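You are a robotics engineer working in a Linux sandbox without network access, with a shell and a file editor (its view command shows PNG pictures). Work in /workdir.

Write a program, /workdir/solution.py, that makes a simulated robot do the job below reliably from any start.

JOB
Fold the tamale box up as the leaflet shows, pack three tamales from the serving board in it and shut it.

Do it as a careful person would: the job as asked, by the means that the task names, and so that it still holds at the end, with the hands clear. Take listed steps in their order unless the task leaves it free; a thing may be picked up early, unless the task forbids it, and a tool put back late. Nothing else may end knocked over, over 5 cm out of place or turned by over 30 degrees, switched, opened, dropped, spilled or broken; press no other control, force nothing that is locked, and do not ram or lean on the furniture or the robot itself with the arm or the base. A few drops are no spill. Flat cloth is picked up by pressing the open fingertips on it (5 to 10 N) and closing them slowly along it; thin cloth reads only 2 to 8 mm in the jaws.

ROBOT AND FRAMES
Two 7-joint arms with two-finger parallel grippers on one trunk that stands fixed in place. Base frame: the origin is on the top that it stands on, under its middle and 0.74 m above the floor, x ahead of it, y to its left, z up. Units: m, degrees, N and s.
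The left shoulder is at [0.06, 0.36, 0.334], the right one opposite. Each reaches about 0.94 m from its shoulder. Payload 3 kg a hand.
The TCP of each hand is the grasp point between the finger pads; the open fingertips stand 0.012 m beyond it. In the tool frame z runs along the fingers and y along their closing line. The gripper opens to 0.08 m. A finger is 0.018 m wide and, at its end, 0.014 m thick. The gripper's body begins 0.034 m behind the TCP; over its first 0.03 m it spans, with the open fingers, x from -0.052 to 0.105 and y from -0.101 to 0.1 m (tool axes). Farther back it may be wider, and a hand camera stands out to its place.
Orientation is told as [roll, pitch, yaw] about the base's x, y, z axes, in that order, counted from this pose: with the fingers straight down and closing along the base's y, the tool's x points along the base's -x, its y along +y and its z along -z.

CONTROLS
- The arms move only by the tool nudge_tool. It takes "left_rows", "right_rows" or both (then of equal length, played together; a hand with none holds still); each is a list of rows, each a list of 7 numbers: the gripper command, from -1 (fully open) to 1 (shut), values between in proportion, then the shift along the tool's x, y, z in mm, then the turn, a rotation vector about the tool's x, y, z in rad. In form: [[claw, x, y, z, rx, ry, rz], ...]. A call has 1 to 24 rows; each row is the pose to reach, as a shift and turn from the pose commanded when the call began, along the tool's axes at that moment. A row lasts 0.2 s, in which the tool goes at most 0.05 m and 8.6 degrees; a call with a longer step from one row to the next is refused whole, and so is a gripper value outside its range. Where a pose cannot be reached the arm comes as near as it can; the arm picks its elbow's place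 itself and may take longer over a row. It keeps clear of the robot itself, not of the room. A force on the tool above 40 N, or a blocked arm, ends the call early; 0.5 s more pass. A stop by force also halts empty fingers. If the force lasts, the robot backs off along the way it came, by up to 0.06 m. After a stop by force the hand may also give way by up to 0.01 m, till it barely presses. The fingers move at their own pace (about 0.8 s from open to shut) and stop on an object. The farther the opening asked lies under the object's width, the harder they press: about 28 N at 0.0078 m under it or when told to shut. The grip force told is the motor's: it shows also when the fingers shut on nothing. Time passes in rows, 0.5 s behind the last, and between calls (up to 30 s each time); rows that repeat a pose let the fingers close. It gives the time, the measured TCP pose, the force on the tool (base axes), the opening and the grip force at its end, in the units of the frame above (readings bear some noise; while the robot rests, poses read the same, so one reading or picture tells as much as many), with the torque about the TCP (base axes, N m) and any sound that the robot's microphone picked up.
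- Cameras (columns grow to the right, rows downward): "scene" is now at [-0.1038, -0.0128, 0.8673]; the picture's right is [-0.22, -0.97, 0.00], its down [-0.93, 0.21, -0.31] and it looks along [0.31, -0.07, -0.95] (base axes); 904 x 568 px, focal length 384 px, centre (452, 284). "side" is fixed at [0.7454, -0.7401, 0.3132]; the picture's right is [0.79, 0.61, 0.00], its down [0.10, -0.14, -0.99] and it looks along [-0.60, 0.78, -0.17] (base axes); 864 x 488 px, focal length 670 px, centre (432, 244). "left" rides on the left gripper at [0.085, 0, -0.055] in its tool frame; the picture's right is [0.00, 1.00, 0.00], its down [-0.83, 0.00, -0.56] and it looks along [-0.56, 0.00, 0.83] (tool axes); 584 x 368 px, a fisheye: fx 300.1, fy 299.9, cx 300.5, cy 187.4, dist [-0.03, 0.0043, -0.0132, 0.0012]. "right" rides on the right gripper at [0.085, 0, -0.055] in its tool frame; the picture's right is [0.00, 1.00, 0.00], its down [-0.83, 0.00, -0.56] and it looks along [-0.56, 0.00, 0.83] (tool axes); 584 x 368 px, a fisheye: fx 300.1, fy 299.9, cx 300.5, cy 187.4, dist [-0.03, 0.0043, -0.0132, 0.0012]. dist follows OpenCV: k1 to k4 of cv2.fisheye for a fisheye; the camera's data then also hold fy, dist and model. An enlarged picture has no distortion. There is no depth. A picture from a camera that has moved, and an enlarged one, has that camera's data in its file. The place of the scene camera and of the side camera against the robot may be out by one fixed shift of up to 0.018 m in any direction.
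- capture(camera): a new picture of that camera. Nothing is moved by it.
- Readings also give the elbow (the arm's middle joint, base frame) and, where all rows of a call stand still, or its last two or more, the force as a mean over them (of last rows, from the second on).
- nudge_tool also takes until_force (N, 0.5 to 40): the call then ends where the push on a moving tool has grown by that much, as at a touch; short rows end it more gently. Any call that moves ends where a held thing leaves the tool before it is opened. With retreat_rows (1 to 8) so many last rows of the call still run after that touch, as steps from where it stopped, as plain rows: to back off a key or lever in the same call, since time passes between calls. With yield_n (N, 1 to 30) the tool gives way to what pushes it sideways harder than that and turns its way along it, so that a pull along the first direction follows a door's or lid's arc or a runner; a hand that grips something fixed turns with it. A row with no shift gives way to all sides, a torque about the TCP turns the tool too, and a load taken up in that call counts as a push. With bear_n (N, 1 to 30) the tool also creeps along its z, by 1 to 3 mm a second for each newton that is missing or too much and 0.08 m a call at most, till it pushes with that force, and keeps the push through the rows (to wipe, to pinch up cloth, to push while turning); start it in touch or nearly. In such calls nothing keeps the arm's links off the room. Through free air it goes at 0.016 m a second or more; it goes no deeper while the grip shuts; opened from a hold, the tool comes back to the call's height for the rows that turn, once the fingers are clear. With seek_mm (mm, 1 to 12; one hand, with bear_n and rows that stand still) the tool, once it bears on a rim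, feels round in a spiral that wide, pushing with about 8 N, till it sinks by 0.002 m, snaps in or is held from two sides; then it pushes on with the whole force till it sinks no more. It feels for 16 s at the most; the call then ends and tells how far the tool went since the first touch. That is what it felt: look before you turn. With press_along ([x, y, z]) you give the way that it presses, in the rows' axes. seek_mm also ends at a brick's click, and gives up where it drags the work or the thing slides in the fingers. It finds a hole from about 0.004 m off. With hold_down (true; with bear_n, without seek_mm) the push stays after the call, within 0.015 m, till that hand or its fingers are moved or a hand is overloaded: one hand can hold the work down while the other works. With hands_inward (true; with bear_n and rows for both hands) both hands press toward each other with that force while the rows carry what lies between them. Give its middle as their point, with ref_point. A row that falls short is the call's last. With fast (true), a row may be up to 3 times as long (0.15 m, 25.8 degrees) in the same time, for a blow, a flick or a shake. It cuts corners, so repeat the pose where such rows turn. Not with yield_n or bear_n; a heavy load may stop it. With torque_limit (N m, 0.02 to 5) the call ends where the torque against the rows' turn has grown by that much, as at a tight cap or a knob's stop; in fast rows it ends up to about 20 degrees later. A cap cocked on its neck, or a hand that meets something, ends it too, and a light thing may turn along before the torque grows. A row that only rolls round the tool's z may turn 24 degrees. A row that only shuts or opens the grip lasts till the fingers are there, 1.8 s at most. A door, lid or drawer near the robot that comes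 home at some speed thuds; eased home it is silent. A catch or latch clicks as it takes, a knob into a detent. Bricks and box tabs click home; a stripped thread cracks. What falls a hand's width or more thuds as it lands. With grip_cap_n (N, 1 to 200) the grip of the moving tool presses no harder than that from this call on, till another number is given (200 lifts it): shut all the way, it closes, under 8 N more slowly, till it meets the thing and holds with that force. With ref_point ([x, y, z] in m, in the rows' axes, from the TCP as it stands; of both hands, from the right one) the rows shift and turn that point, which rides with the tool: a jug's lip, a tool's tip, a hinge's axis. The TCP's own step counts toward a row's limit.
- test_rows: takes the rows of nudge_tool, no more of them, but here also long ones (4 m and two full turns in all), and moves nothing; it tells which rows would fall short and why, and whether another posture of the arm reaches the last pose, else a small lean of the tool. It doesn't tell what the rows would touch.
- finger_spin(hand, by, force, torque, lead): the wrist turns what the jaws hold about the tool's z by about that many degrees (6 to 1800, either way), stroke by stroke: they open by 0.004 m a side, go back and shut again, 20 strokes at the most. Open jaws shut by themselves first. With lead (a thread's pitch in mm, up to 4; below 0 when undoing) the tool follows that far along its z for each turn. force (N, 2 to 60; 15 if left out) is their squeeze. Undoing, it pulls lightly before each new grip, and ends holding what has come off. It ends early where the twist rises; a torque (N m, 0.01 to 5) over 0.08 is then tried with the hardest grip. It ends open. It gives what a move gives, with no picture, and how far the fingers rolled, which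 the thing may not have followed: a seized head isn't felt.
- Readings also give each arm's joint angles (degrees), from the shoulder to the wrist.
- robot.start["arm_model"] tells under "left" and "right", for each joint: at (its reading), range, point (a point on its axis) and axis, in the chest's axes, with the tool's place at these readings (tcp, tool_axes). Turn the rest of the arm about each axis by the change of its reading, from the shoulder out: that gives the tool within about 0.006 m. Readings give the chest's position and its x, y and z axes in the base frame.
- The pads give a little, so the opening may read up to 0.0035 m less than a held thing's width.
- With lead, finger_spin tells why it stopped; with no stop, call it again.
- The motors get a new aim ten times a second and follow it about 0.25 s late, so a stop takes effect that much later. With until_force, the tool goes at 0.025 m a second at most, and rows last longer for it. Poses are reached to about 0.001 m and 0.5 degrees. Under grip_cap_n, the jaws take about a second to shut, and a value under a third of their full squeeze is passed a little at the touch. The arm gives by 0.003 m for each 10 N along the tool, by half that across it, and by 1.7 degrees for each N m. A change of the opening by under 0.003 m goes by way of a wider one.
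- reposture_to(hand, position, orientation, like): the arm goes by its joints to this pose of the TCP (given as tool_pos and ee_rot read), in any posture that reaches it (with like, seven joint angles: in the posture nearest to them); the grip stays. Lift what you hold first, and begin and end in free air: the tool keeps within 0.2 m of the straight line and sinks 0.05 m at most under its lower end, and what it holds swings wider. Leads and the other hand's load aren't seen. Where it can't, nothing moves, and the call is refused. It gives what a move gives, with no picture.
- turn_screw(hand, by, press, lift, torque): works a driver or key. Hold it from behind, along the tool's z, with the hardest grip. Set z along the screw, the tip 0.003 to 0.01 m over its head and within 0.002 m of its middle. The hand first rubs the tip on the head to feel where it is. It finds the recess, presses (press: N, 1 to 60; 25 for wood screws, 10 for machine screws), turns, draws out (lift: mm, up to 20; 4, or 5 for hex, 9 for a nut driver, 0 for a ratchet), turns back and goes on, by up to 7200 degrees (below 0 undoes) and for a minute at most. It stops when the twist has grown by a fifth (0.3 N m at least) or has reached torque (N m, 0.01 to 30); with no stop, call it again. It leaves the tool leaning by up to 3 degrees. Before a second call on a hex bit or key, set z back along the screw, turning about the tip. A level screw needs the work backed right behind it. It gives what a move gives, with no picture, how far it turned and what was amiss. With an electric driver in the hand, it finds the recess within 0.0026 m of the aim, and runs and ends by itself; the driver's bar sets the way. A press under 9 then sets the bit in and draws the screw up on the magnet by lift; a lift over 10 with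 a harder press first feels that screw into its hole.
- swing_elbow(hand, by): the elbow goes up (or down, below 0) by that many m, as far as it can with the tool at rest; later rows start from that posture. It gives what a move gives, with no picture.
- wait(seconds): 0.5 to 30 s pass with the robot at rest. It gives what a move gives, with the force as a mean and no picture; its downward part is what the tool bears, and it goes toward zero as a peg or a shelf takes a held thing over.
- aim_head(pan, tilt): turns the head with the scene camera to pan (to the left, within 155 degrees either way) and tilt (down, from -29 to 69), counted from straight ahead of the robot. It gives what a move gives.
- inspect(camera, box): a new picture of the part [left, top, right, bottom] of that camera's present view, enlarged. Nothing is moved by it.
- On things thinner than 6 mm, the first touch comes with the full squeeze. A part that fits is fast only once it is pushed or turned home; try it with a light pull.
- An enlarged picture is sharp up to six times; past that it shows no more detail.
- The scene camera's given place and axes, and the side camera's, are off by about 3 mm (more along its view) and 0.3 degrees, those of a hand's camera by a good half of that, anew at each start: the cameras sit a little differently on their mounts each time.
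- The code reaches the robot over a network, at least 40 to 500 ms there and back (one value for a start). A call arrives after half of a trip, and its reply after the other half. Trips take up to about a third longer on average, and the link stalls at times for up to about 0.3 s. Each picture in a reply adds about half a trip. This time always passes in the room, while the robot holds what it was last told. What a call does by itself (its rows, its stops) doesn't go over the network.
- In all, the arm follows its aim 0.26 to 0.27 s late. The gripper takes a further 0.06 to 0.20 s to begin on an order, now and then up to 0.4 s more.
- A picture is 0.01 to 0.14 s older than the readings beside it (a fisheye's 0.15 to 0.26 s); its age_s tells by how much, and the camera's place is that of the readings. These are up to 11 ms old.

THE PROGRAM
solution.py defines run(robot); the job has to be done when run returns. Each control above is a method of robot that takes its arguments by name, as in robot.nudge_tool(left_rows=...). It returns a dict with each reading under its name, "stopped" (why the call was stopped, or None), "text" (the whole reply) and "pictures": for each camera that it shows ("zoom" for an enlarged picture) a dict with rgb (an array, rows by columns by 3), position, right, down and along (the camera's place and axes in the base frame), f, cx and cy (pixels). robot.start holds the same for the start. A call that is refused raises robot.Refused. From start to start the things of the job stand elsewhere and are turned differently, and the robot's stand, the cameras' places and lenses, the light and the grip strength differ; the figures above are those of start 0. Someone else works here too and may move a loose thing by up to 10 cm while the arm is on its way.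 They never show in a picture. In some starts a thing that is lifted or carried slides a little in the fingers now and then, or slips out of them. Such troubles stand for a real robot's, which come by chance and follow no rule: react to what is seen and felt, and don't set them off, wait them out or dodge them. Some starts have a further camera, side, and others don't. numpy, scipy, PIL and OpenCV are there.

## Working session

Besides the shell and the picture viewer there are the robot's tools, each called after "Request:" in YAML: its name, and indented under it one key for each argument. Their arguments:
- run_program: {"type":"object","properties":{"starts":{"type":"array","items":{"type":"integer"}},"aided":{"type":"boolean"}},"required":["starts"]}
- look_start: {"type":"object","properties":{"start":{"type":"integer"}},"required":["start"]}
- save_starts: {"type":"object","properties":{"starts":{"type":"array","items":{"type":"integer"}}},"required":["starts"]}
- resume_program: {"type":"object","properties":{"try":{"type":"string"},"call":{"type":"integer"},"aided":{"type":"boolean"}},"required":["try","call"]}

Start 0 reads:
t: 0.0
left_tool_pos: [0.6037, 0.0638, 0.28]
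left_ee_rot: [0.0, 0.0, 0.0]
left_wrist_force: [-0.4, 1.5, 0.5]
left_ft_torque: [0.01, -0.05, 0.0]
left_opening: 0.0799
left_grasp_force: 0.1
left_joint angles: [23.0, 15.0, 6.0, 106.8, -1.8, 58.4, 29.7]
left_elbow: [0.205, 0.2901, 0.6173]
right_tool_pos: [0.505, -0.3838, 0.2646]
right_ee_rot: [0.0, 0.0, 0.0]
right_wrist_force: [0.3, 0.1, 0.3]
right_ft_torque: [-0.01, 0.0, -0.01]
right_opening: 0.0802
right_grasp_force: 0.1
right_joint angles: [-4.0, -12.3, 0.9, 143.1, 0.2, 49.2, -3.2]
right_elbow: [0.0729, -0.3612, 0.6593]
chest position: [0.0001, -0.0001, 0.334]
chest axes: [[1.0, -0.0002, 0.0], [0.0002, 1.0, 0.0], [0.0, 0.0, 1.0]]
head pan, tilt: [-12.9, 71.7]
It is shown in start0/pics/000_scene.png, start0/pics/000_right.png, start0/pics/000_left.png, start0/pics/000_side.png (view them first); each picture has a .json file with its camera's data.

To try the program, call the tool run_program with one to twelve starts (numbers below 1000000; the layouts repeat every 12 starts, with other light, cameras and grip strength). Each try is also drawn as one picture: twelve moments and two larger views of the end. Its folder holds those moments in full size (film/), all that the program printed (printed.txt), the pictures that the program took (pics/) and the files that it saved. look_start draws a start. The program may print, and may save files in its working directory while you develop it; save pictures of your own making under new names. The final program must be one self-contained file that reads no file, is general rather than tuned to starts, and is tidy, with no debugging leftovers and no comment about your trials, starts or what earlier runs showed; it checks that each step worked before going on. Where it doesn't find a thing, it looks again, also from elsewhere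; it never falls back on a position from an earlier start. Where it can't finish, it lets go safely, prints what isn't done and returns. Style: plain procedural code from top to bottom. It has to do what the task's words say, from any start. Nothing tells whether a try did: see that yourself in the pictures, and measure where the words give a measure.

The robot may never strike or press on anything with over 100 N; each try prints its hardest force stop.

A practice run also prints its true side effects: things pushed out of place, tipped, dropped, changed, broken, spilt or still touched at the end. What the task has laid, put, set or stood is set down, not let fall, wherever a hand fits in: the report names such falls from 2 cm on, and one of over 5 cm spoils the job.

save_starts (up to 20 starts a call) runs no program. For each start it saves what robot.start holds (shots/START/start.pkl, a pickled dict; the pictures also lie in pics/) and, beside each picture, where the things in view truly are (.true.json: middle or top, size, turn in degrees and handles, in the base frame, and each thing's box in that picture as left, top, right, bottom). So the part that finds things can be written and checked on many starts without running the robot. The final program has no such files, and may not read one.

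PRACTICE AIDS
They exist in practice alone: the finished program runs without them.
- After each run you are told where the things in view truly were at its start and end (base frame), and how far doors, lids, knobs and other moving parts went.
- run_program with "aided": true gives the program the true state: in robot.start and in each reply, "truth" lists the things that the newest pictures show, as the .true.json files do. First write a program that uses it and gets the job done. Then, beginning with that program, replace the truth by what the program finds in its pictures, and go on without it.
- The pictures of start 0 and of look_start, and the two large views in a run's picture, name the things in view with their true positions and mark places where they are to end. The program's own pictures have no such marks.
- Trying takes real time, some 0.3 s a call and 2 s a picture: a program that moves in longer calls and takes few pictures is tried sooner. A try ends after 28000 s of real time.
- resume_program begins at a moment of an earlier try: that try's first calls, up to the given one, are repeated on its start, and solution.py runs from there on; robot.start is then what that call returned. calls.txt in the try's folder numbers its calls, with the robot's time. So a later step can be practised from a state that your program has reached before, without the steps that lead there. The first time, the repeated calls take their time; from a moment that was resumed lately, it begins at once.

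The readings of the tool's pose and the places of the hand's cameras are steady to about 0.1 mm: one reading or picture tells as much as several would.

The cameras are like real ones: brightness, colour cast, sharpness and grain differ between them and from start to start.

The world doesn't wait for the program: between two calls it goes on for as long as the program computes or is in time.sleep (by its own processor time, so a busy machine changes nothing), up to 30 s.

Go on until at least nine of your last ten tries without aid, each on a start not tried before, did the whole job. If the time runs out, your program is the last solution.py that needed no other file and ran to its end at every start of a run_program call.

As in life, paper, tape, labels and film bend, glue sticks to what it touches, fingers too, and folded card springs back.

```bash
cd /workdir; ls -laR . | head -50; cat start0/pics/*.json; nproc; free -g; python3 -V
```

```text
.:
total 16
drwxr-xr-x  4 agent agent 4096 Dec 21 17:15 .
drwxr-xr-x 22 root  root  4096 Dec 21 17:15 ..
drwxr-xr-x  2 agent agent 4096 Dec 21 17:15 pics
drwxr-xr-x  3 agent agent 4096 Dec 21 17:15 start0

./pics:
total 8
drwxr-xr-x 2 agent agent 4096 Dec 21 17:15 .
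drwxr-xr-x 4 agent agent 4096 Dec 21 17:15 ..

./start0:
total 12
drwxr-xr-x 3 agent agent 4096 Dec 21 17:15 .
drwxr-xr-x 4 agent agent 4096 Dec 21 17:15 ..
drwxr-xr-x 2 agent agent 4096 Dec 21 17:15 pics

./start0/pics:
total 1660
drwxr-xr-x 2 agent agent   4096 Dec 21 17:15 .
drwxr-xr-x 3 agent agent   4096 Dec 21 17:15 ..
-rw-r--r-- 1 agent agent    269 Jan  1  1970 000_left.json
-rw-r--r-- 1 agent agent 242001 Jan  1  1970 000_left.png
-rw-r--r-- 1 agent agent    268 Jan  1  1970 000_right.json
-rw-r--r-- 1 agent agent 231796 Jan  1  1970 000_right.png
-rw-r--r-- 1 agent agent    200 Jan  1  1970 000_scene.json
-rw-r--r-- 1 agent agent 661232 Jan  1  1970 000_scene.png
-rw-r--r-- 1 agent agent    198 Jan  1  1970 000_side.json
-rw-r--r-- 1 agent agent 530464 Jan  1  1970 000_side.png
{"position": [0.5197, 0.0641, 0.3354], "right": [0.001, 1.0, 0.0013], "down": [0.8265, -0.0016, 0.5629], "along": [0.5629, 0.0005, -0.8265], "f": 300.1, "cx": 300.5, "cy": 187.4, "fy": 299.9, "dist": [-0.03, 0.0043, -0.0132, 0.0012], "model": "fisheye", "age_s": 0.258}{"position": [0.42, -0.3844, 0.3201], "right": [0.0012, 1.0, 0.0014], "down": [0.8265, -0.0017, 0.5629], "along": [0.5629, 0.0004, -0.8265], "f": 300.1, "cx": 300.5, "cy": 187.4, "fy": 299.9, "dist": [-0.03, 0.0043, -0.0132, 0.0012], "model": "fisheye", "age_s": 0.16}{"position": [-0.1038, -0.0128, 0.8673], "right": [-0.2231, -0.9748, 0.0], "down": [-0.9254, 0.2118, -0.3144], "along": [0.3065, -0.0701, -0.9493], "f": 383.8, "cx": 452.0, "cy": 284.0, "age_s": 0.03}{"position": [0.7454, -0.7401, 0.3132], "right": [0.7936, 0.6084, 0.0], "down": [0.1046, -0.1364, -0.9851], "along": [-0.5994, 0.7818, -0.1718], "f": 670.4, "cx": 432.0, "cy": 244.0, "age_s": 0.034}2
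               total        used        free      shared  buff/cache   available
Mem:               3           0           3           0           0           3
Swap:              0           0           0
Python 3.13.15
```

View /workdir/start0/pics/000_scene.png

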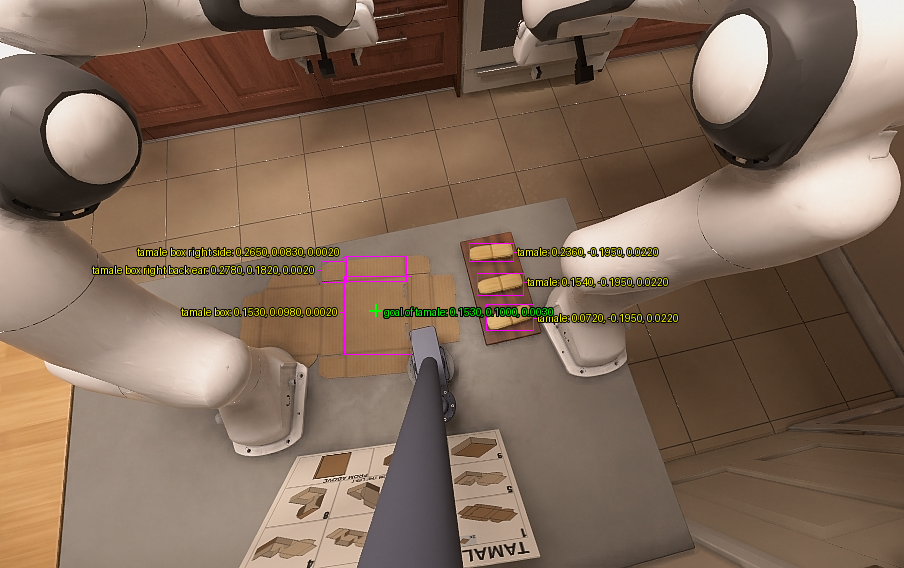

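View /workdir/start0/pics/000_right.png

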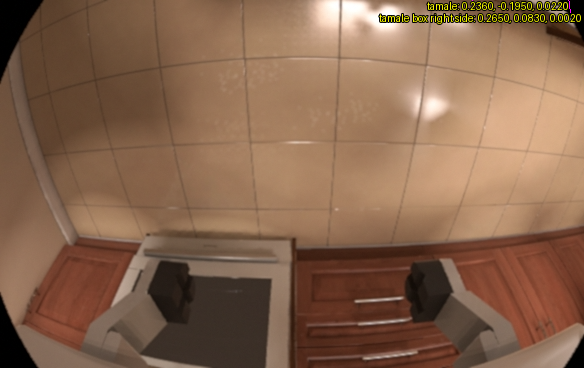

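View /workdir/start0/pics/000_left.png

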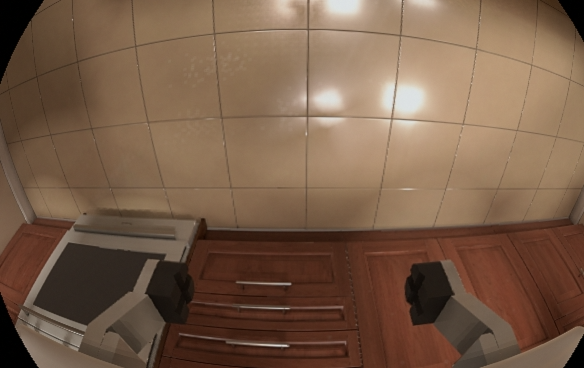

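View /workdir/start0/pics/000_side.png

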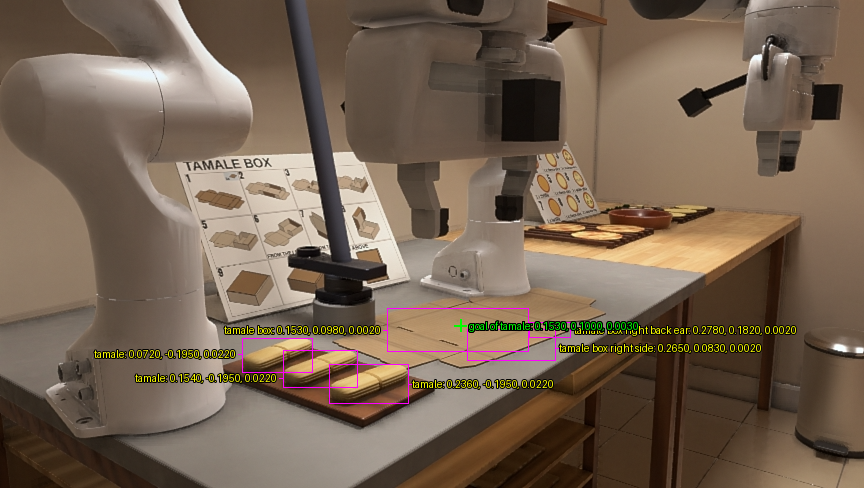

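Request:
save_starts:
  starts: [0,1,2,3,4,5,6,7,8,9,10,11]

```text
shots/0: start.pkl, pics/000_scene.true.json, pics/000_right.true.json, pics/000_left.true.json, pics/000_side.true.json
shots/1: start.pkl, pics/000_scene.true.json, pics/000_right.true.json, pics/000_left.true.json, pics/000_side.true.json
shots/2: start.pkl, pics/000_scene.true.json, pics/000_right.true.json, pics/000_left.true.json, pics/000_side.true.json
shots/3: start.pkl, pics/000_scene.true.json, pics/000_right.true.json, pics/000_left.true.json, pics/000_side.true.json
shots/4: start.pkl, pics/000_scene.true.json, pics/000_right.true.json, pics/000_left.true.json, pics/000_side.true.json
shots/5: start.pkl, pics/000_scene.true.json, pics/000_right.true.json, pics/000_left.true.json, pics/000_side.true.json
shots/6: start.pkl, pics/000_scene.true.json, pics/000_right.true.json, pics/000_left.true.json, pics/000_side.true.json
shots/7: start.pkl, pics/000_scene.true.json, pics/000_right.true.json, pics/000_left.true.json, pics/000_side.true.json
shots/8: start.pkl, pics/000_scene.true.json, pics/000_right.true.json, pics/000_left.true.json, pics/000_side.true.json
shots/9: start.pkl, pics/000_scene.true.json, pics/000_right.true.json, pics/000_left.true.json, pics/000_side.true.json
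shots/10: start.pkl, pics/000_scene.true.json, pics/000_right.true.json, pics/000_left.true.json, pics/000_side.true.json
shots/11: start.pkl, pics/000_scene.true.json, pics/000_right.true.json, pics/000_left.true.json, pics/000_side.true.json
```

```bash
cd /workdir; cat shots/0/pics/000_scene.true.json; echo; python3 -c "
import pickle
s=pickle.load(open('shots/0/start.pkl','rb'))
for k,v in s.items():
    if k!='pictures': print(k,v)
"
for i in 0 1 2 3 4 5 6 7 8 9 10 11; do echo == $i; python3 -c "
import json
d=json.load(open('shots/$i/pics/000_scene.true.json'))
for t in (d if isinstance(d,list) else d.get('things',d)): print(t)
"; done; pip list 2>/dev/null
```

```text
{"time_s": 0.0, "things": [{"name": "tamale box", "centre": [0.153, 0.098, 0.002], "size": [0.173, 0.148, 0.003], "yaw": -8.0, "tilt": 0, "foot_top_z": [0.0, 0.003], "box": [344, 276, 411, 354]}, {"name": "tamale", "centre": [0.072, -0.195, 0.022], "size": [0.036, 0.104, 0.02], "yaw": 5.0, "tilt": 0, "foot_top_z": [0.012, 0.032], "box": [486, 304, 533, 330]}, {"name": "tamale box inside", "top": [0.153, 0.1, 0.003], "size": [0.146, 0.111], "yaw": -8.0}, {"name": "tamale", "centre": [0.154, -0.195, 0.022], "size": [0.036, 0.104, 0.02], "yaw": 0.0, "tilt": 0, "foot_top_z": [0.012, 0.032], "box": [477, 273, 523, 295]}, {"name": "tamale", "centre": [0.236, -0.195, 0.022], "size": [0.036, 0.104, 0.02], "yaw": -5.0, "tilt": 0, "foot_top_z": [0.012, 0.032], "box": [469, 243, 513, 261]}, {"name": "tamale box right side", "centre": [0.265, 0.083, 0.002], "moves": "turns", "axis": [-0.13, -0.99, 0.0], "pivot": [0.239, 0.087, 0.002], "now": -0.0, "shut_open": [90.0, 0.0], "box": [346, 256, 406, 281]}, {"name": "tamale box right back ear", "centre": [0.278, 0.182, 0.002], "handles": [[0.277, 0.205, 0.002]], "moves":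 "turns", "axis": [0.99, -0.13, 0.0], "pivot": [0.275, 0.153, 0.002], "now": 0.0, "shut_open": [90.0, 0.0], "box": [321, 261, 346, 282]}]}
stopped None
text t: 0.0
left_tool_pos: [0.6037, 0.0638, 0.28]
left_ee_rot: [0.0, 0.0, 0.0]
left_wrist_force: [-0.4, 1.5, 0.5]
left_ft_torque: [0.01, -0.05, 0.0]
left_opening: 0.0799
left_grasp_force: 0.1
left_joint angles: [23.0, 15.0, 6.0, 106.8, -1.8, 58.4, 29.7]
left_elbow: [0.205, 0.2901, 0.6173]
right_tool_pos: [0.505, -0.3838, 0.2646]
right_ee_rot: [0.0, 0.0, 0.0]
right_wrist_force: [0.3, 0.1, 0.3]
right_ft_torque: [-0.01, 0.0, -0.01]
right_opening: 0.0802
right_grasp_force: 0.1
right_joint angles: [-4.0, -12.3, 0.9, 143.1, 0.2, 49.2, -3.2]
right_elbow: [0.0729, -0.3612, 0.6593]
chest position: [0.0001, -0.0001, 0.334]
chest axes: [[1.0, -0.0002, 0.0], [0.0002, 1.0, 0.0], [0.0, 0.0, 1.0]]
head pan, tilt: [-12.9, 71.7]
t 0.0
left_tool_pos [0.6037, 0.0638, 0.28]
left_ee_rot [0.0, 0.0, 0.0]
left_wrist_force [-0.4, 1.5, 0.5]
left_ft_torque [0.01, -0.05, 0.0]
left_opening 0.0799
left_grasp_force 0.1
left_joint angles [23.0, 15.0, 6.0, 106.8, -1.8, 58.4, 29.7]
left_elbow [0.205, 0.2901, 0.6173]
right_tool_pos [0.505, -0.3838, 0.2646]
right_ee_rot [0.0, 0.0, 0.0]
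right_wrist_force [0.3, 0.1, 0.3]
right_ft_torque [-0.01, 0.0, -0.01]
right_opening 0.0802
right_grasp_force 0.1
right_joint angles [-4.0, -12.3, 0.9, 143.1, 0.2, 49.2, -3.2]
right_elbow [0.0729, -0.3612, 0.6593]
chest position [0.0001, -0.0001, 0.334]
chest axes [[1.0, -0.0002, 0.0], [0.0002, 1.0, 0.0], [0.0, 0.0, 1.0]]
head pan, tilt [-12.9, 71.7]
arm_model {'left': {'at': [23.04, 14.96, 5.95, 106.76, -1.8, 58.37, 29.73], 'range': [[-164.0, 164.0], [-99.0, 99.0], [-164.0, 164.0], [6.0, 174.0], [-164.0, 164.0], [-33.0, 179.0], [-209.0, 119.0]], 'point': [[0.06, 0.36, 0.0], [0.06, 0.36, 0.0], [0.1351, 0.3281, 0.3053], [0.2047, 0.2892, 0.2841], [0.5274, 0.1078, 0.153], [0.5274, 0.1078, 0.153], [0.6038, 0.0641, 0.046]], 'axis': [[0.0, 0.0, -1.0], [0.3914, 0.9202, 0.0], [-0.2376, 0.1011, -0.9661], [0.4815, 0.876, -0.0268], [-0.7393, 0.4224, 0.5244], [0.4961, 0.8683, 0.0], [0.0, 0.0, 1.0]], 'slides': [False, False, False, False, False, False, False], 'tcp': [0.6038, 0.0641, -0.054], 'tool_axes': [[-1.0, 0.0001, 0.0], [0.0001, 1.0, 0.0], [0.0, 0.0, -1.0]]}, 'right': {'at': [-3.95, -12.28, 0.9, 143.13, 0.25, 49.16, -3.22], 'range': [[-164.0, 164.0], [-99.0, 99.0], [-164.0, 164.0], [6.0, 174.0], [-164.0, 164.0], [-33.0, 179.0], [-209.0, 119.0]], 'point': [[0.06, -0.36, 0.0], [0.06, -0.36, 0.0], [-0.0071, -0.3554, 0.3088], [0.0734, -0.3596, 0.3264], [0.4173, -0.3787, 0.1376], [0.4173, -0.3787, 0.1376], [0.5052, -0.3837, 0.0306]], 'axis': [[0.0, 0.0, 1.0], [0.0689, 0.9976, 0.0], [-0.2122, 0.0147, 0.9771], [0.0536, 0.9986, -0.0033], [0.7552, -0.0427, -0.6541], [0.0565, 0.9984, 0.0], [-0.0001, 0.0, -1.0]], 'slides': [False, False, False, False, False, False, False], 'tcp': [0.5052, -0.3837, -0.0694], 'tool_axes': [[-1.0, 0.0002, 0.0001], [0.0002, 1.0, 0.0], [-0.0001, 0.0, -1.0]]}}
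== 0
{'name': 'tamale box', 'centre': [0.153, 0.098, 0.002], 'size': [0.173, 0.148, 0.003], 'yaw': -8.0, 'tilt': 0, 'foot_top_z': [0.0, 0.003], 'box': [344, 276, 411, 354]}
{'name': 'tamale', 'centre': [0.072, -0.195, 0.022], 'size': [0.036, 0.104, 0.02], 'yaw': 5.0, 'tilt': 0, 'foot_top_z': [0.012, 0.032], 'box': [486, 304, 533, 330]}
{'name': 'tamale box inside', 'top': [0.153, 0.1, 0.003], 'size': [0.146, 0.111], 'yaw': -8.0}
{'name': 'tamale', 'centre': [0.154, -0.195, 0.022], 'size': [0.036, 0.104, 0.02], 'yaw': 0.0, 'tilt': 0, 'foot_top_z': [0.012, 0.032], 'box': [477, 273, 523, 295]}
{'name': 'tamale', 'centre': [0.236, -0.195, 0.022], 'size': [0.036, 0.104, 0.02], 'yaw': -5.0, 'tilt': 0, 'foot_top_z': [0.012, 0.032], 'box': [469, 243, 513, 261]}
{'name': 'tamale box right side', 'centre': [0.265, 0.083, 0.002], 'moves': 'turns', 'axis': [-0.13, -0.99, 0.0], 'pivot': [0.239, 0.087, 0.002], 'now': -0.0, 'shut_open': [90.0, 0.0], 'box': [346, 256, 406, 281]}
{'name': 'tamale box right back ear', 'centre': [0.278, 0.182, 0.002], 'handles': [[0.277, 0.205, 0.002]], 'moves': 'turns', 'axis': [0.99, -0.13, 0.0], 'pivot': [0.275, 0.153, 0.002], 'now': 0.0, 'shut_open': [90.0, 0.0], 'box': [321, 261, 346, 282]}
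== 1
{'name': 'tamale box', 'centre': [0.12, -0.138, 0.002], 'size': [0.173, 0.148, 0.003], 'yaw': -177.0, 'tilt': 0, 'foot_top_z': [0.0, 0.003], 'box': [495, 305, 565, 389]}
{'name': 'tamale', 'centre': [0.228, 0.195, 0.022], 'size': [0.036, 0.104, 0.02], 'yaw': -175.0, 'tilt': 0, 'foot_top_z': [0.012, 0.032], 'box': [380, 264, 424, 281]}
{'name': 'tamale box inside', 'top': [0.12, -0.14, 0.003], 'size': [0.146, 0.111], 'yaw': -177.0}
{'name': 'tamale', 'centre': [0.064, 0.195, 0.022], 'size': [0.036, 0.104, 0.02], 'yaw': 175.0, 'tilt': 0, 'foot_top_z': [0.012, 0.032], 'box': [361, 325, 407, 350]}
{'name': 'tamale', 'centre': [0.146, 0.195, 0.022], 'size': [0.036, 0.104, 0.02], 'yaw': -180.0, 'tilt': 0, 'foot_top_z': [0.012, 0.032], 'box': [371, 294, 416, 315]}
{'name': 'box leaflet', 'centre': [0.461, -0.203, 0.133], 'size': [0.42, 0.193, 0.265], 'yaw': -90.0, 'tilt': 0, 'foot_top_z': [0.0, 0.265], 'box': [487, 117, 722, 271]}
{'name': 'door lever', 'centre': [0.772, 0.612, 0.281], 'handles': [[0.694, 0.642, 0.282]], 'moves': 'turns', 'axis': [-1.0, 0.0, 0.0], 'pivot': [0.752, 0.572, 0.28], 'now': -0.0, 'shut_open': [0.0, 40.0]}
{'name': 'tamale box left side', 'centre': [0.233, -0.132, 0.002], 'moves': 'turns', 'axis': [0.05, -1.0, 0.0], 'pivot': [0.206, -0.133, 0.002], 'now': -0.0, 'shut_open': [90.0, 0.0], 'box': [504, 285, 565, 314]}
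{'name': 'tamale box left front ear', 'centre': [0.228, -0.032, 0.002], 'handles': [[0.216, -0.01, 0.002]], 'moves': 'turns', 'axis': [1.0, 0.05, 0.0], 'pivot': [0.23, -0.061, 0.002], 'now': -0.0, 'shut_open': [90.0, 0.0], 'box': [480, 283, 506, 304]}
{'name': 'tamale box left back ear', 'centre': [0.238, -0.232, 0.002], 'handles': [[0.229, -0.255, 0.002]], 'moves': 'turns', 'axis': [-1.0, -0.05, 0.0], 'pivot': [0.237, -0.202, 0.002], 'now': 0.0, 'shut_open': [90.0, 0.0], 'box': [564, 294, 590, 316]}
== 2
{'name': 'tamale box', 'centre': [0.138, -0.144, 0.002], 'size': [0.173, 0.148, 0.003], 'yaw': 171.0, 'tilt': 0, 'foot_top_z': [0.0, 0.003], 'box': [481, 273, 551, 352]}
{'name': 'tamale', 'centre': [0.178, 0.195, 0.022], 'size': [0.036, 0.104, 0.02], 'yaw': -175.0, 'tilt': 0, 'foot_top_z': [0.012, 0.032], 'box': [367, 274, 408, 289]}
{'name': 'tamale box inside', 'top': [0.137, -0.145, 0.003], 'size': [0.146, 0.111], 'yaw': 171.0}
{'name': 'tamale', 'centre': [0.014, 0.195, 0.022], 'size': [0.036, 0.104, 0.02], 'yaw': 175.0, 'tilt': 0, 'foot_top_z': [0.012, 0.032], 'box': [355, 335, 399, 355]}
{'name': 'tamale', 'centre': [0.096, 0.195, 0.022], 'size': [0.036, 0.104, 0.02], 'yaw': -180.0, 'tilt': 0, 'foot_top_z': [0.012, 0.032], 'box': [361, 304, 404, 321]}
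{'name': 'door lever', 'centre': [0.722, 0.612, 0.281], 'handles': [[0.644, 0.642, 0.282]], 'moves': 'turns', 'axis': [-1.0, 0.0, 0.0], 'pivot': [0.702, 0.572, 0.28], 'now': -0.0, 'shut_open': [0.0, 40.0], 'box': [224, 20, 251, 45]}
{'name': 'box leaflet', 'centre': [0.411, -0.19, 0.133], 'size': [0.42, 0.193, 0.265], 'yaw': -90.0, 'tilt': 0, 'foot_top_z': [0.0, 0.265], 'box': [460, 127, 660, 256]}
== 3
{'name': 'tamale box', 'centre': [0.214, -0.113, 0.002], 'size': [0.173, 0.148, 0.003], 'yaw': 176.0, 'tilt': 0, 'foot_top_z': [0.0, 0.003], 'box': [468, 255, 526, 321]}
{'name': 'tamale', 'centre': [0.146, 0.195, 0.022], 'size': [0.036, 0.104, 0.02], 'yaw': -180.0, 'tilt': 0, 'foot_top_z': [0.012, 0.032], 'box': [357, 301, 399, 316]}
{'name': 'tamale box inside', 'top': [0.214, -0.115, 0.003], 'size': [0.146, 0.111], 'yaw': 176.0}
{'name': 'tamale', 'centre': [0.064, 0.195, 0.022], 'size': [0.036, 0.104, 0.02], 'yaw': 175.0, 'tilt': 0, 'foot_top_z': [0.012, 0.032], 'box': [353, 332, 397, 349]}
{'name': 'tamale', 'centre': [0.228, 0.195, 0.022], 'size': [0.036, 0.104, 0.02], 'yaw': -175.0, 'tilt': 0, 'foot_top_z': [0.012, 0.032], 'box': [360, 270, 401, 286]}
{'name': 'box leaflet', 'centre': [0.483, -0.201, 0.133], 'size': [0.42, 0.193, 0.265], 'yaw': -86.0, 'tilt': 0, 'foot_top_z': [0.0, 0.265], 'box': [450, 109, 626, 233]}
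{'name': 'door lever', 'centre': [0.772, 0.612, 0.281], 'handles': [[0.694, 0.642, 0.282]], 'moves': 'turns', 'axis': [-1.0, 0.0, 0.0], 'pivot': [0.752, 0.572, 0.28], 'now': -0.0, 'shut_open': [0.0, 40.0], 'box': [169, 36, 228, 60]}
{'name': 'tamale box left front ear', 'centre': [0.334, -0.021, 0.002], 'handles': [[0.325, 0.003, 0.002]], 'moves': 'turns', 'axis': [1.0, -0.07, 0.0], 'pivot': [0.333, -0.05, 0.002], 'now': -0.0, 'shut_open': [90.0, 0.0], 'box': [451, 238, 474, 254]}
{'name': 'tamale box left side', 'centre': [0.327, -0.121, 0.002], 'moves': 'turns', 'axis': [-0.07, -1.0, 0.0], 'pivot': [0.301, -0.119, 0.002], 'now': -0.0, 'shut_open': [90.0, 0.0], 'box': [473, 238, 525, 259]}
== 4
{'name': 'tamale box', 'centre': [0.163, -0.103, 0.002], 'size': [0.173, 0.148, 0.003], 'yaw': 171.0, 'tilt': 0, 'foot_top_z': [0.0, 0.003], 'box': [456, 279, 528, 362]}
{'name': 'tamale', 'centre': [0.064, 0.195, 0.022], 'size': [0.036, 0.104, 0.02], 'yaw': 175.0, 'tilt': 0, 'foot_top_z': [0.012, 0.032], 'box': [323, 365, 377, 384]}
{'name': 'tamale box inside', 'top': [0.162, -0.105, 0.003], 'size': [0.146, 0.111], 'yaw': 171.0}
{'name': 'tamale', 'centre': [0.228, 0.195, 0.022], 'size': [0.036, 0.104, 0.02], 'yaw': -175.0, 'tilt': 0, 'foot_top_z': [0.012, 0.032], 'box': [326, 287, 376, 309]}
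{'name': 'tamale', 'centre': [0.146, 0.195, 0.022], 'size': [0.036, 0.104, 0.02], 'yaw': -180.0, 'tilt': 0, 'foot_top_z': [0.012, 0.032], 'box': [324, 325, 376, 345]}
{'name': 'box leaflet', 'centre': [0.442, -0.232, 0.133], 'size': [0.42, 0.193, 0.265], 'yaw': -108.0, 'tilt': 0, 'foot_top_z': [0.0, 0.265], 'box': [438, 83, 676, 257]}
{'name': 'door lever', 'centre': [0.772, 0.612, 0.281], 'handles': [[0.694, 0.642, 0.282]], 'moves': 'turns', 'axis': [-1.0, 0.0, 0.0], 'pivot': [0.752, 0.572, 0.28], 'now': -0.0, 'shut_open': [0.0, 40.0], 'box': [96, 19, 145, 48]}
{'name': 'tamale box left front ear', 'centre': [0.289, -0.021, 0.002], 'handles': [[0.282, 0.003, 0.002]], 'moves': 'turns', 'axis': [0.99, -0.15, 0.0], 'pivot': [0.286, -0.051, 0.002], 'now': -0.0, 'shut_open': [90.0, 0.0], 'box': [435, 258, 464, 279]}
{'name': 'tamale box left side', 'centre': [0.274, -0.12, 0.002], 'moves': 'turns', 'axis': [-0.15, -0.99, 0.0], 'pivot': [0.248, -0.116, 0.002], 'now': -0.0, 'shut_open': [90.0, 0.0], 'box': [462, 258, 527, 284]}
== 5
{'name': 'tamale box', 'centre': [0.189, -0.141, 0.002], 'size': [0.173, 0.148, 0.003], 'yaw': -176.0, 'tilt': 0, 'foot_top_z': [0.0, 0.003], 'box': [511, 296, 582, 378]}
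{'name': 'tamale', 'centre': [0.146, 0.195, 0.022], 'size': [0.036, 0.104, 0.02], 'yaw': -180.0, 'tilt': 0, 'foot_top_z': [0.012, 0.032], 'box': [391, 294, 433, 318]}
{'name': 'tamale box inside', 'top': [0.189, -0.143, 0.003], 'size': [0.146, 0.111], 'yaw': -176.0}
{'name': 'tamale', 'centre': [0.064, 0.195, 0.022], 'size': [0.036, 0.104, 0.02], 'yaw': 175.0, 'tilt': 0, 'foot_top_z': [0.012, 0.032], 'box': [378, 323, 421, 350]}
{'name': 'tamale', 'centre': [0.228, 0.195, 0.022], 'size': [0.036, 0.104, 0.02], 'yaw': -175.0, 'tilt': 0, 'foot_top_z': [0.012, 0.032], 'box': [403, 267, 445, 287]}
{'name': 'box leaflet', 'centre': [0.451, -0.234, 0.133], 'size': [0.42, 0.193, 0.265], 'yaw': -87.0, 'tilt': 0, 'foot_top_z': [0.0, 0.265], 'box': [520, 153, 763, 308]}
{'name': 'door lever', 'centre': [0.772, 0.612, 0.281], 'handles': [[0.694, 0.642, 0.282]], 'moves': 'turns', 'axis': [-1.0, 0.0, 0.0], 'pivot': [0.752, 0.572, 0.28], 'now': -0.0, 'shut_open': [0.0, 40.0], 'box': [299, 19, 343, 31]}
{'name': 'tamale box left back ear', 'centre': [0.309, -0.233, 0.002], 'handles': [[0.3, -0.256, 0.002]], 'moves': 'turns', 'axis': [-1.0, -0.07, 0.0], 'pivot': [0.307, -0.203, 0.002], 'now': 0.0, 'shut_open': [90.0, 0.0], 'box': [581, 291, 607, 314]}
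{'name': 'tamale box left side', 'centre': [0.302, -0.133, 0.002], 'moves': 'turns', 'axis': [0.07, -1.0, 0.0], 'pivot': [0.275, -0.135, 0.002], 'now': -0.0, 'shut_open': [90.0, 0.0], 'box': [525, 278, 584, 309]}
{'name': 'tamale box left front ear', 'centre': [0.294, -0.033, 0.002], 'handles': [[0.282, -0.011, 0.002]], 'moves': 'turns', 'axis': [1.0, 0.07, 0.0], 'pivot': [0.297, -0.062, 0.002], 'now': -0.0, 'shut_open': [90.0, 0.0], 'box': [503, 275, 529, 295]}
{'name': 'tamale box left lid wing', 'centre': [0.305, -0.333, 0.002], 'handles': [[0.323, -0.344, 0.002]], 'moves': 'turns', 'axis': [0.07, -1.0, 0.0], 'pivot': [0.285, -0.331, 0.002], 'now': 0.0, 'shut_open': [90.0, 0.0], 'box': [606, 305, 658, 329]}
== 6
{'name': 'tamale box', 'centre': [0.209, -0.141, 0.002], 'size': [0.173, 0.148, 0.003], 'yaw': -174.0, 'tilt': 0, 'foot_top_z': [0.0, 0.003], 'box': [451, 298, 537, 386]}
{'name': 'tamale', 'centre': [0.228, 0.195, 0.022], 'size': [0.036, 0.104, 0.02], 'yaw': -175.0, 'tilt': 0, 'foot_top_z': [0.012, 0.032], 'box': [315, 338, 364, 362]}
{'name': 'tamale box inside', 'top': [0.209, -0.143, 0.003], 'size': [0.146, 0.111], 'yaw': -174.0}
{'name': 'tamale', 'centre': [0.064, 0.195, 0.022], 'size': [0.036, 0.104, 0.02], 'yaw': 175.0, 'tilt': 0, 'foot_top_z': [0.012, 0.032], 'box': [314, 418, 368, 439]}
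{'name': 'tamale', 'centre': [0.146, 0.195, 0.022], 'size': [0.036, 0.104, 0.02], 'yaw': -180.0, 'tilt': 0, 'foot_top_z': [0.012, 0.032], 'box': [315, 376, 366, 399]}
{'name': 'box leaflet', 'centre': [0.459, -0.215, 0.133], 'size': [0.42, 0.193, 0.265], 'yaw': -83.0, 'tilt': 0, 'foot_top_z': [0.0, 0.265], 'box': [406, 129, 604, 295]}
{'name': 'tamale box left side', 'centre': [0.321, -0.129, 0.002], 'moves': 'turns', 'axis': [0.11, -0.99, 0.0], 'pivot': [0.295, -0.132, 0.002], 'now': -0.0, 'shut_open': [90.0, 0.0], 'box': [447, 279, 511, 312]}
{'name': 'tamale box left front ear', 'centre': [0.31, -0.03, 0.002], 'handles': [[0.297, -0.008, 0.002]], 'moves': 'turns', 'axis': [0.99, 0.11, 0.0], 'pivot': [0.314, -0.059, 0.002], 'now': -0.0, 'shut_open': [90.0, 0.0], 'box': [423, 293, 452, 317]}
{'name': 'tamale box left back ear', 'centre': [0.332, -0.228, 0.002], 'handles': [[0.324, -0.252, 0.002]], 'moves': 'turns', 'axis': [-0.99, -0.11, 0.0], 'pivot': [0.329, -0.199, 0.002], 'now': 0.0, 'shut_open': [90.0, 0.0], 'box': [504, 276, 534, 297]}
{'name': 'tamale box left lid wing', 'centre': [0.331, -0.329, 0.002], 'handles': [[0.35, -0.339, 0.002]], 'moves': 'turns', 'axis': [0.11, -0.99, 0.0], 'pivot': [0.311, -0.328, 0.002], 'now': 0.0, 'shut_open': [90.0, 0.0], 'box': [536, 268, 585, 294]}
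== 7
{'name': 'tamale box', 'centre': [0.139, -0.133, 0.002], 'size': [0.173, 0.148, 0.003], 'yaw': 174.0, 'tilt': 0, 'foot_top_z': [0.0, 0.003], 'box': [453, 282, 518, 351]}
{'name': 'tamale', 'centre': [0.146, 0.195, 0.022], 'size': [0.036, 0.104, 0.02], 'yaw': -180.0, 'tilt': 0, 'foot_top_z': [0.012, 0.032], 'box': [331, 322, 375, 341]}
{'name': 'tamale box inside', 'top': [0.139, -0.135, 0.003], 'size': [0.146, 0.111], 'yaw': 174.0}
{'name': 'tamale', 'centre': [0.228, 0.195, 0.022], 'size': [0.036, 0.104, 0.02], 'yaw': -175.0, 'tilt': 0, 'foot_top_z': [0.012, 0.032], 'box': [330, 290, 372, 311]}
{'name': 'tamale', 'centre': [0.064, 0.195, 0.022], 'size': [0.036, 0.104, 0.02], 'yaw': 175.0, 'tilt': 0, 'foot_top_z': [0.012, 0.032], 'box': [333, 356, 378, 374]}
{'name': 'box leaflet', 'centre': [0.466, -0.182, 0.133], 'size': [0.42, 0.193, 0.265], 'yaw': -87.0, 'tilt': 0, 'foot_top_z': [0.0, 0.265], 'box': [389, 103, 572, 247]}
{'name': 'door lever', 'centre': [0.772, 0.612, 0.281], 'handles': [[0.694, 0.642, 0.282]], 'moves': 'turns', 'axis': [-1.0, 0.0, 0.0], 'pivot': [0.752, 0.572, 0.28], 'now': -0.0, 'shut_open': [0.0, 40.0]}
{'name': 'tamale box left front ear', 'centre': [0.261, -0.045, 0.002], 'handles': [[0.253, -0.021, 0.002]], 'moves': 'turns', 'axis': [1.0, -0.1, 0.0], 'pivot': [0.259, -0.074, 0.002], 'now': -0.0, 'shut_open': [90.0, 0.0], 'box': [431, 267, 454, 285]}
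{'name': 'serving board', 'centre': [0.146, 0.195, 0.006], 'size': [0.13, 0.26, 0.012], 'yaw': -90.0, 'tilt': 0, 'foot_top_z': [0.0, 0.012], 'box': [326, 280, 386, 390]}
{'name': 'tamale box left side', 'centre': [0.252, -0.144, 0.002], 'moves': 'turns', 'axis': [-0.1, -1.0, 0.0], 'pivot': [0.225, -0.142, 0.002], 'now': -0.0, 'shut_open': [90.0, 0.0], 'box': [453, 264, 508, 285]}
== 8
{'name': 'tamale box', 'centre': [0.192, -0.109, 0.002], 'size': [0.173, 0.148, 0.003], 'yaw': -172.0, 'tilt': 0, 'foot_top_z': [0.0, 0.003], 'box': [507, 364, 580, 455]}
{'name': 'tamale', 'centre': [0.228, 0.195, 0.022], 'size': [0.036, 0.104, 0.02], 'yaw': -175.0, 'tilt': 0, 'foot_top_z': [0.012, 0.032], 'box': [389, 344, 436, 365]}
{'name': 'tamale box inside', 'top': [0.192, -0.111, 0.003], 'size': [0.146, 0.111], 'yaw': -172.0}
{'name': 'tamale', 'centre': [0.146, 0.195, 0.022], 'size': [0.036, 0.104, 0.02], 'yaw': -180.0, 'tilt': 0, 'foot_top_z': [0.012, 0.032], 'box': [377, 376, 425, 402]}
{'name': 'tamale', 'centre': [0.064, 0.195, 0.022], 'size': [0.036, 0.104, 0.02], 'yaw': 175.0, 'tilt': 0, 'foot_top_z': [0.012, 0.032], 'box': [363, 412, 413, 443]}
{'name': 'box leaflet', 'centre': [0.49, -0.182, 0.133], 'size': [0.42, 0.193, 0.265], 'yaw': -80.0, 'tilt': 0, 'foot_top_z': [0.0, 0.265], 'box': [505, 203, 733, 338]}
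{'name': 'door lever', 'centre': [0.772, 0.612, 0.281], 'handles': [[0.694, 0.642, 0.282]], 'moves': 'turns', 'axis': [-1.0, 0.0, 0.0], 'pivot': [0.752, 0.572, 0.28], 'now': -0.0, 'shut_open': [0.0, 40.0]}
== 9
{'name': 'tamale box', 'centre': [0.168, -0.154, 0.002], 'size': [0.173, 0.148, 0.003], 'yaw': 154.0, 'tilt': 0, 'foot_top_z': [0.0, 0.003], 'box': [496, 305, 597, 408]}
{'name': 'tamale', 'centre': [0.064, 0.195, 0.022], 'size': [0.036, 0.104, 0.02], 'yaw': 175.0, 'tilt': 0, 'foot_top_z': [0.012, 0.032], 'box': [353, 349, 403, 377]}
{'name': 'tamale box inside', 'top': [0.167, -0.156, 0.003], 'size': [0.146, 0.111], 'yaw': 154.0}
{'name': 'tamale', 'centre': [0.228, 0.195, 0.022], 'size': [0.036, 0.104, 0.02], 'yaw': -175.0, 'tilt': 0, 'foot_top_z': [0.012, 0.032], 'box': [376, 283, 422, 303]}
{'name': 'tamale', 'centre': [0.146, 0.195, 0.022], 'size': [0.036, 0.104, 0.02], 'yaw': -180.0, 'tilt': 0, 'foot_top_z': [0.012, 0.032], 'box': [365, 315, 413, 338]}
{'name': 'box leaflet', 'centre': [0.446, -0.17, 0.133], 'size': [0.42, 0.193, 0.265], 'yaw': -90.0, 'tilt': 0, 'foot_top_z': [0.0, 0.265], 'box': [476, 136, 721, 299]}
{'name': 'door lever', 'centre': [0.772, 0.612, 0.281], 'handles': [[0.694, 0.642, 0.282]], 'moves': 'turns', 'axis': [-1.0, 0.0, 0.0], 'pivot': [0.752, 0.572, 0.28], 'now': -0.0, 'shut_open': [0.0, 40.0], 'box': [251, 21, 285, 28]}
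{'name': 'tamale box left front ear', 'centre': [0.313, -0.113, 0.002], 'handles': [[0.314, -0.088, 0.002]], 'moves': 'turns', 'axis': [0.9, -0.44, 0.0], 'pivot': [0.301, -0.14, 0.002], 'now': -0.0, 'shut_open': [90.0, 0.0], 'box': [521, 278, 554, 304]}
== 10
{'name': 'tamale box', 'centre': [0.199, 0.117, 0.002], 'size': [0.173, 0.148, 0.003], 'yaw': 9.0, 'tilt': 0, 'foot_top_z': [0.0, 0.003], 'box': [396, 233, 463, 305]}
{'name': 'tamale', 'centre': [0.072, -0.195, 0.022], 'size': [0.036, 0.104, 0.02], 'yaw': 5.0, 'tilt': 0, 'foot_top_z': [0.012, 0.032], 'box': [540, 333, 590, 353]}
{'name': 'tamale box inside', 'top': [0.198, 0.118, 0.003], 'size': [0.146, 0.111], 'yaw': 9.0}
{'name': 'tamale', 'centre': [0.154, -0.195, 0.022], 'size': [0.036, 0.104, 0.02], 'yaw': 0.0, 'tilt': 0, 'foot_top_z': [0.012, 0.032], 'box': [543, 295, 593, 317]}
{'name': 'tamale', 'centre': [0.236, -0.195, 0.022], 'size': [0.036, 0.104, 0.02], 'yaw': -5.0, 'tilt': 0, 'foot_top_z': [0.012, 0.032], 'box': [547, 260, 595, 283]}
{'name': 'tamale box right side', 'centre': [0.311, 0.134, 0.002], 'moves': 'turns', 'axis': [0.16, -0.99, 0.0], 'pivot': [0.284, 0.13, 0.002], 'now': -0.0, 'shut_open': [90.0, 0.0], 'box': [401, 213, 462, 234]}
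{'name': 'tamale box right front ear', 'centre': [0.326, 0.035, 0.002], 'handles': [[0.325, 0.012, 0.002]], 'moves': 'turns', 'axis': [-0.99, -0.16, 0.0], 'pivot': [0.322, 0.065, 0.002], 'now': -0.0, 'shut_open': [90.0, 0.0], 'box': [462, 214, 487, 233]}
{'name': 'tamale box right back ear', 'centre': [0.295, 0.233, 0.002], 'handles': [[0.287, 0.255, 0.002]], 'moves': 'turns', 'axis': [0.99, 0.16, 0.0], 'pivot': [0.3, 0.204, 0.002], 'now': 0.0, 'shut_open': [90.0, 0.0], 'box': [376, 213, 403, 232]}
== 11
{'name': 'tamale box', 'centre': [0.165, 0.16, 0.002], 'size': [0.173, 0.148, 0.003], 'yaw': 21.0, 'tilt': 0, 'foot_top_z': [0.0, 0.003], 'box': [311, 258, 413, 367]}
{'name': 'tamale', 'centre': [0.154, -0.195, 0.022], 'size': [0.036, 0.104, 0.02], 'yaw': 0.0, 'tilt': 0, 'foot_top_z': [0.012, 0.032], 'box': [514, 285, 569, 307]}
{'name': 'tamale box inside', 'top': [0.164, 0.161, 0.003], 'size': [0.146, 0.111], 'yaw': 21.0}
{'name': 'tamale', 'centre': [0.236, -0.195, 0.022], 'size': [0.036, 0.104, 0.02], 'yaw': -5.0, 'tilt': 0, 'foot_top_z': [0.012, 0.032], 'box': [508, 248, 561, 266]}
{'name': 'tamale', 'centre': [0.072, -0.195, 0.022], 'size': [0.036, 0.104, 0.02], 'yaw': 5.0, 'tilt': 0, 'foot_top_z': [0.012, 0.032], 'box': [520, 324, 576, 350]}
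{'name': 'tamale box right front ear', 'centre': [0.306, 0.105, 0.002], 'handles': [[0.31, 0.083, 0.002]], 'moves': 'turns', 'axis': [-0.94, -0.35, 0.0], 'pivot': [0.296, 0.133, 0.002], 'now': -0.0, 'shut_open': [90.0, 0.0], 'box': [368, 231, 403, 258]}
{'name': 'tamale box right side', 'centre': [0.271, 0.199, 0.002], 'moves': 'turns', 'axis': [0.35, -0.94, 0.0], 'pivot': [0.246, 0.19, 0.002], 'now': -0.0, 'shut_open': [90.0, 0.0], 'box': [303, 238, 377, 288]}
```

```bash
cd /workdir; python3 -c "
from PIL import Image
for k in range(2):
    W=Image.new('RGB',(904*2,568*3))
    for i in range(6):
        im=Image.open(f'shots/{i+6*k}/pics/000_scene.png'); W.paste(im,((i%2)*904,(i//2)*568))
    W.save(f'/tmp/m{k}.png')
"
```

```text
(no output)
```

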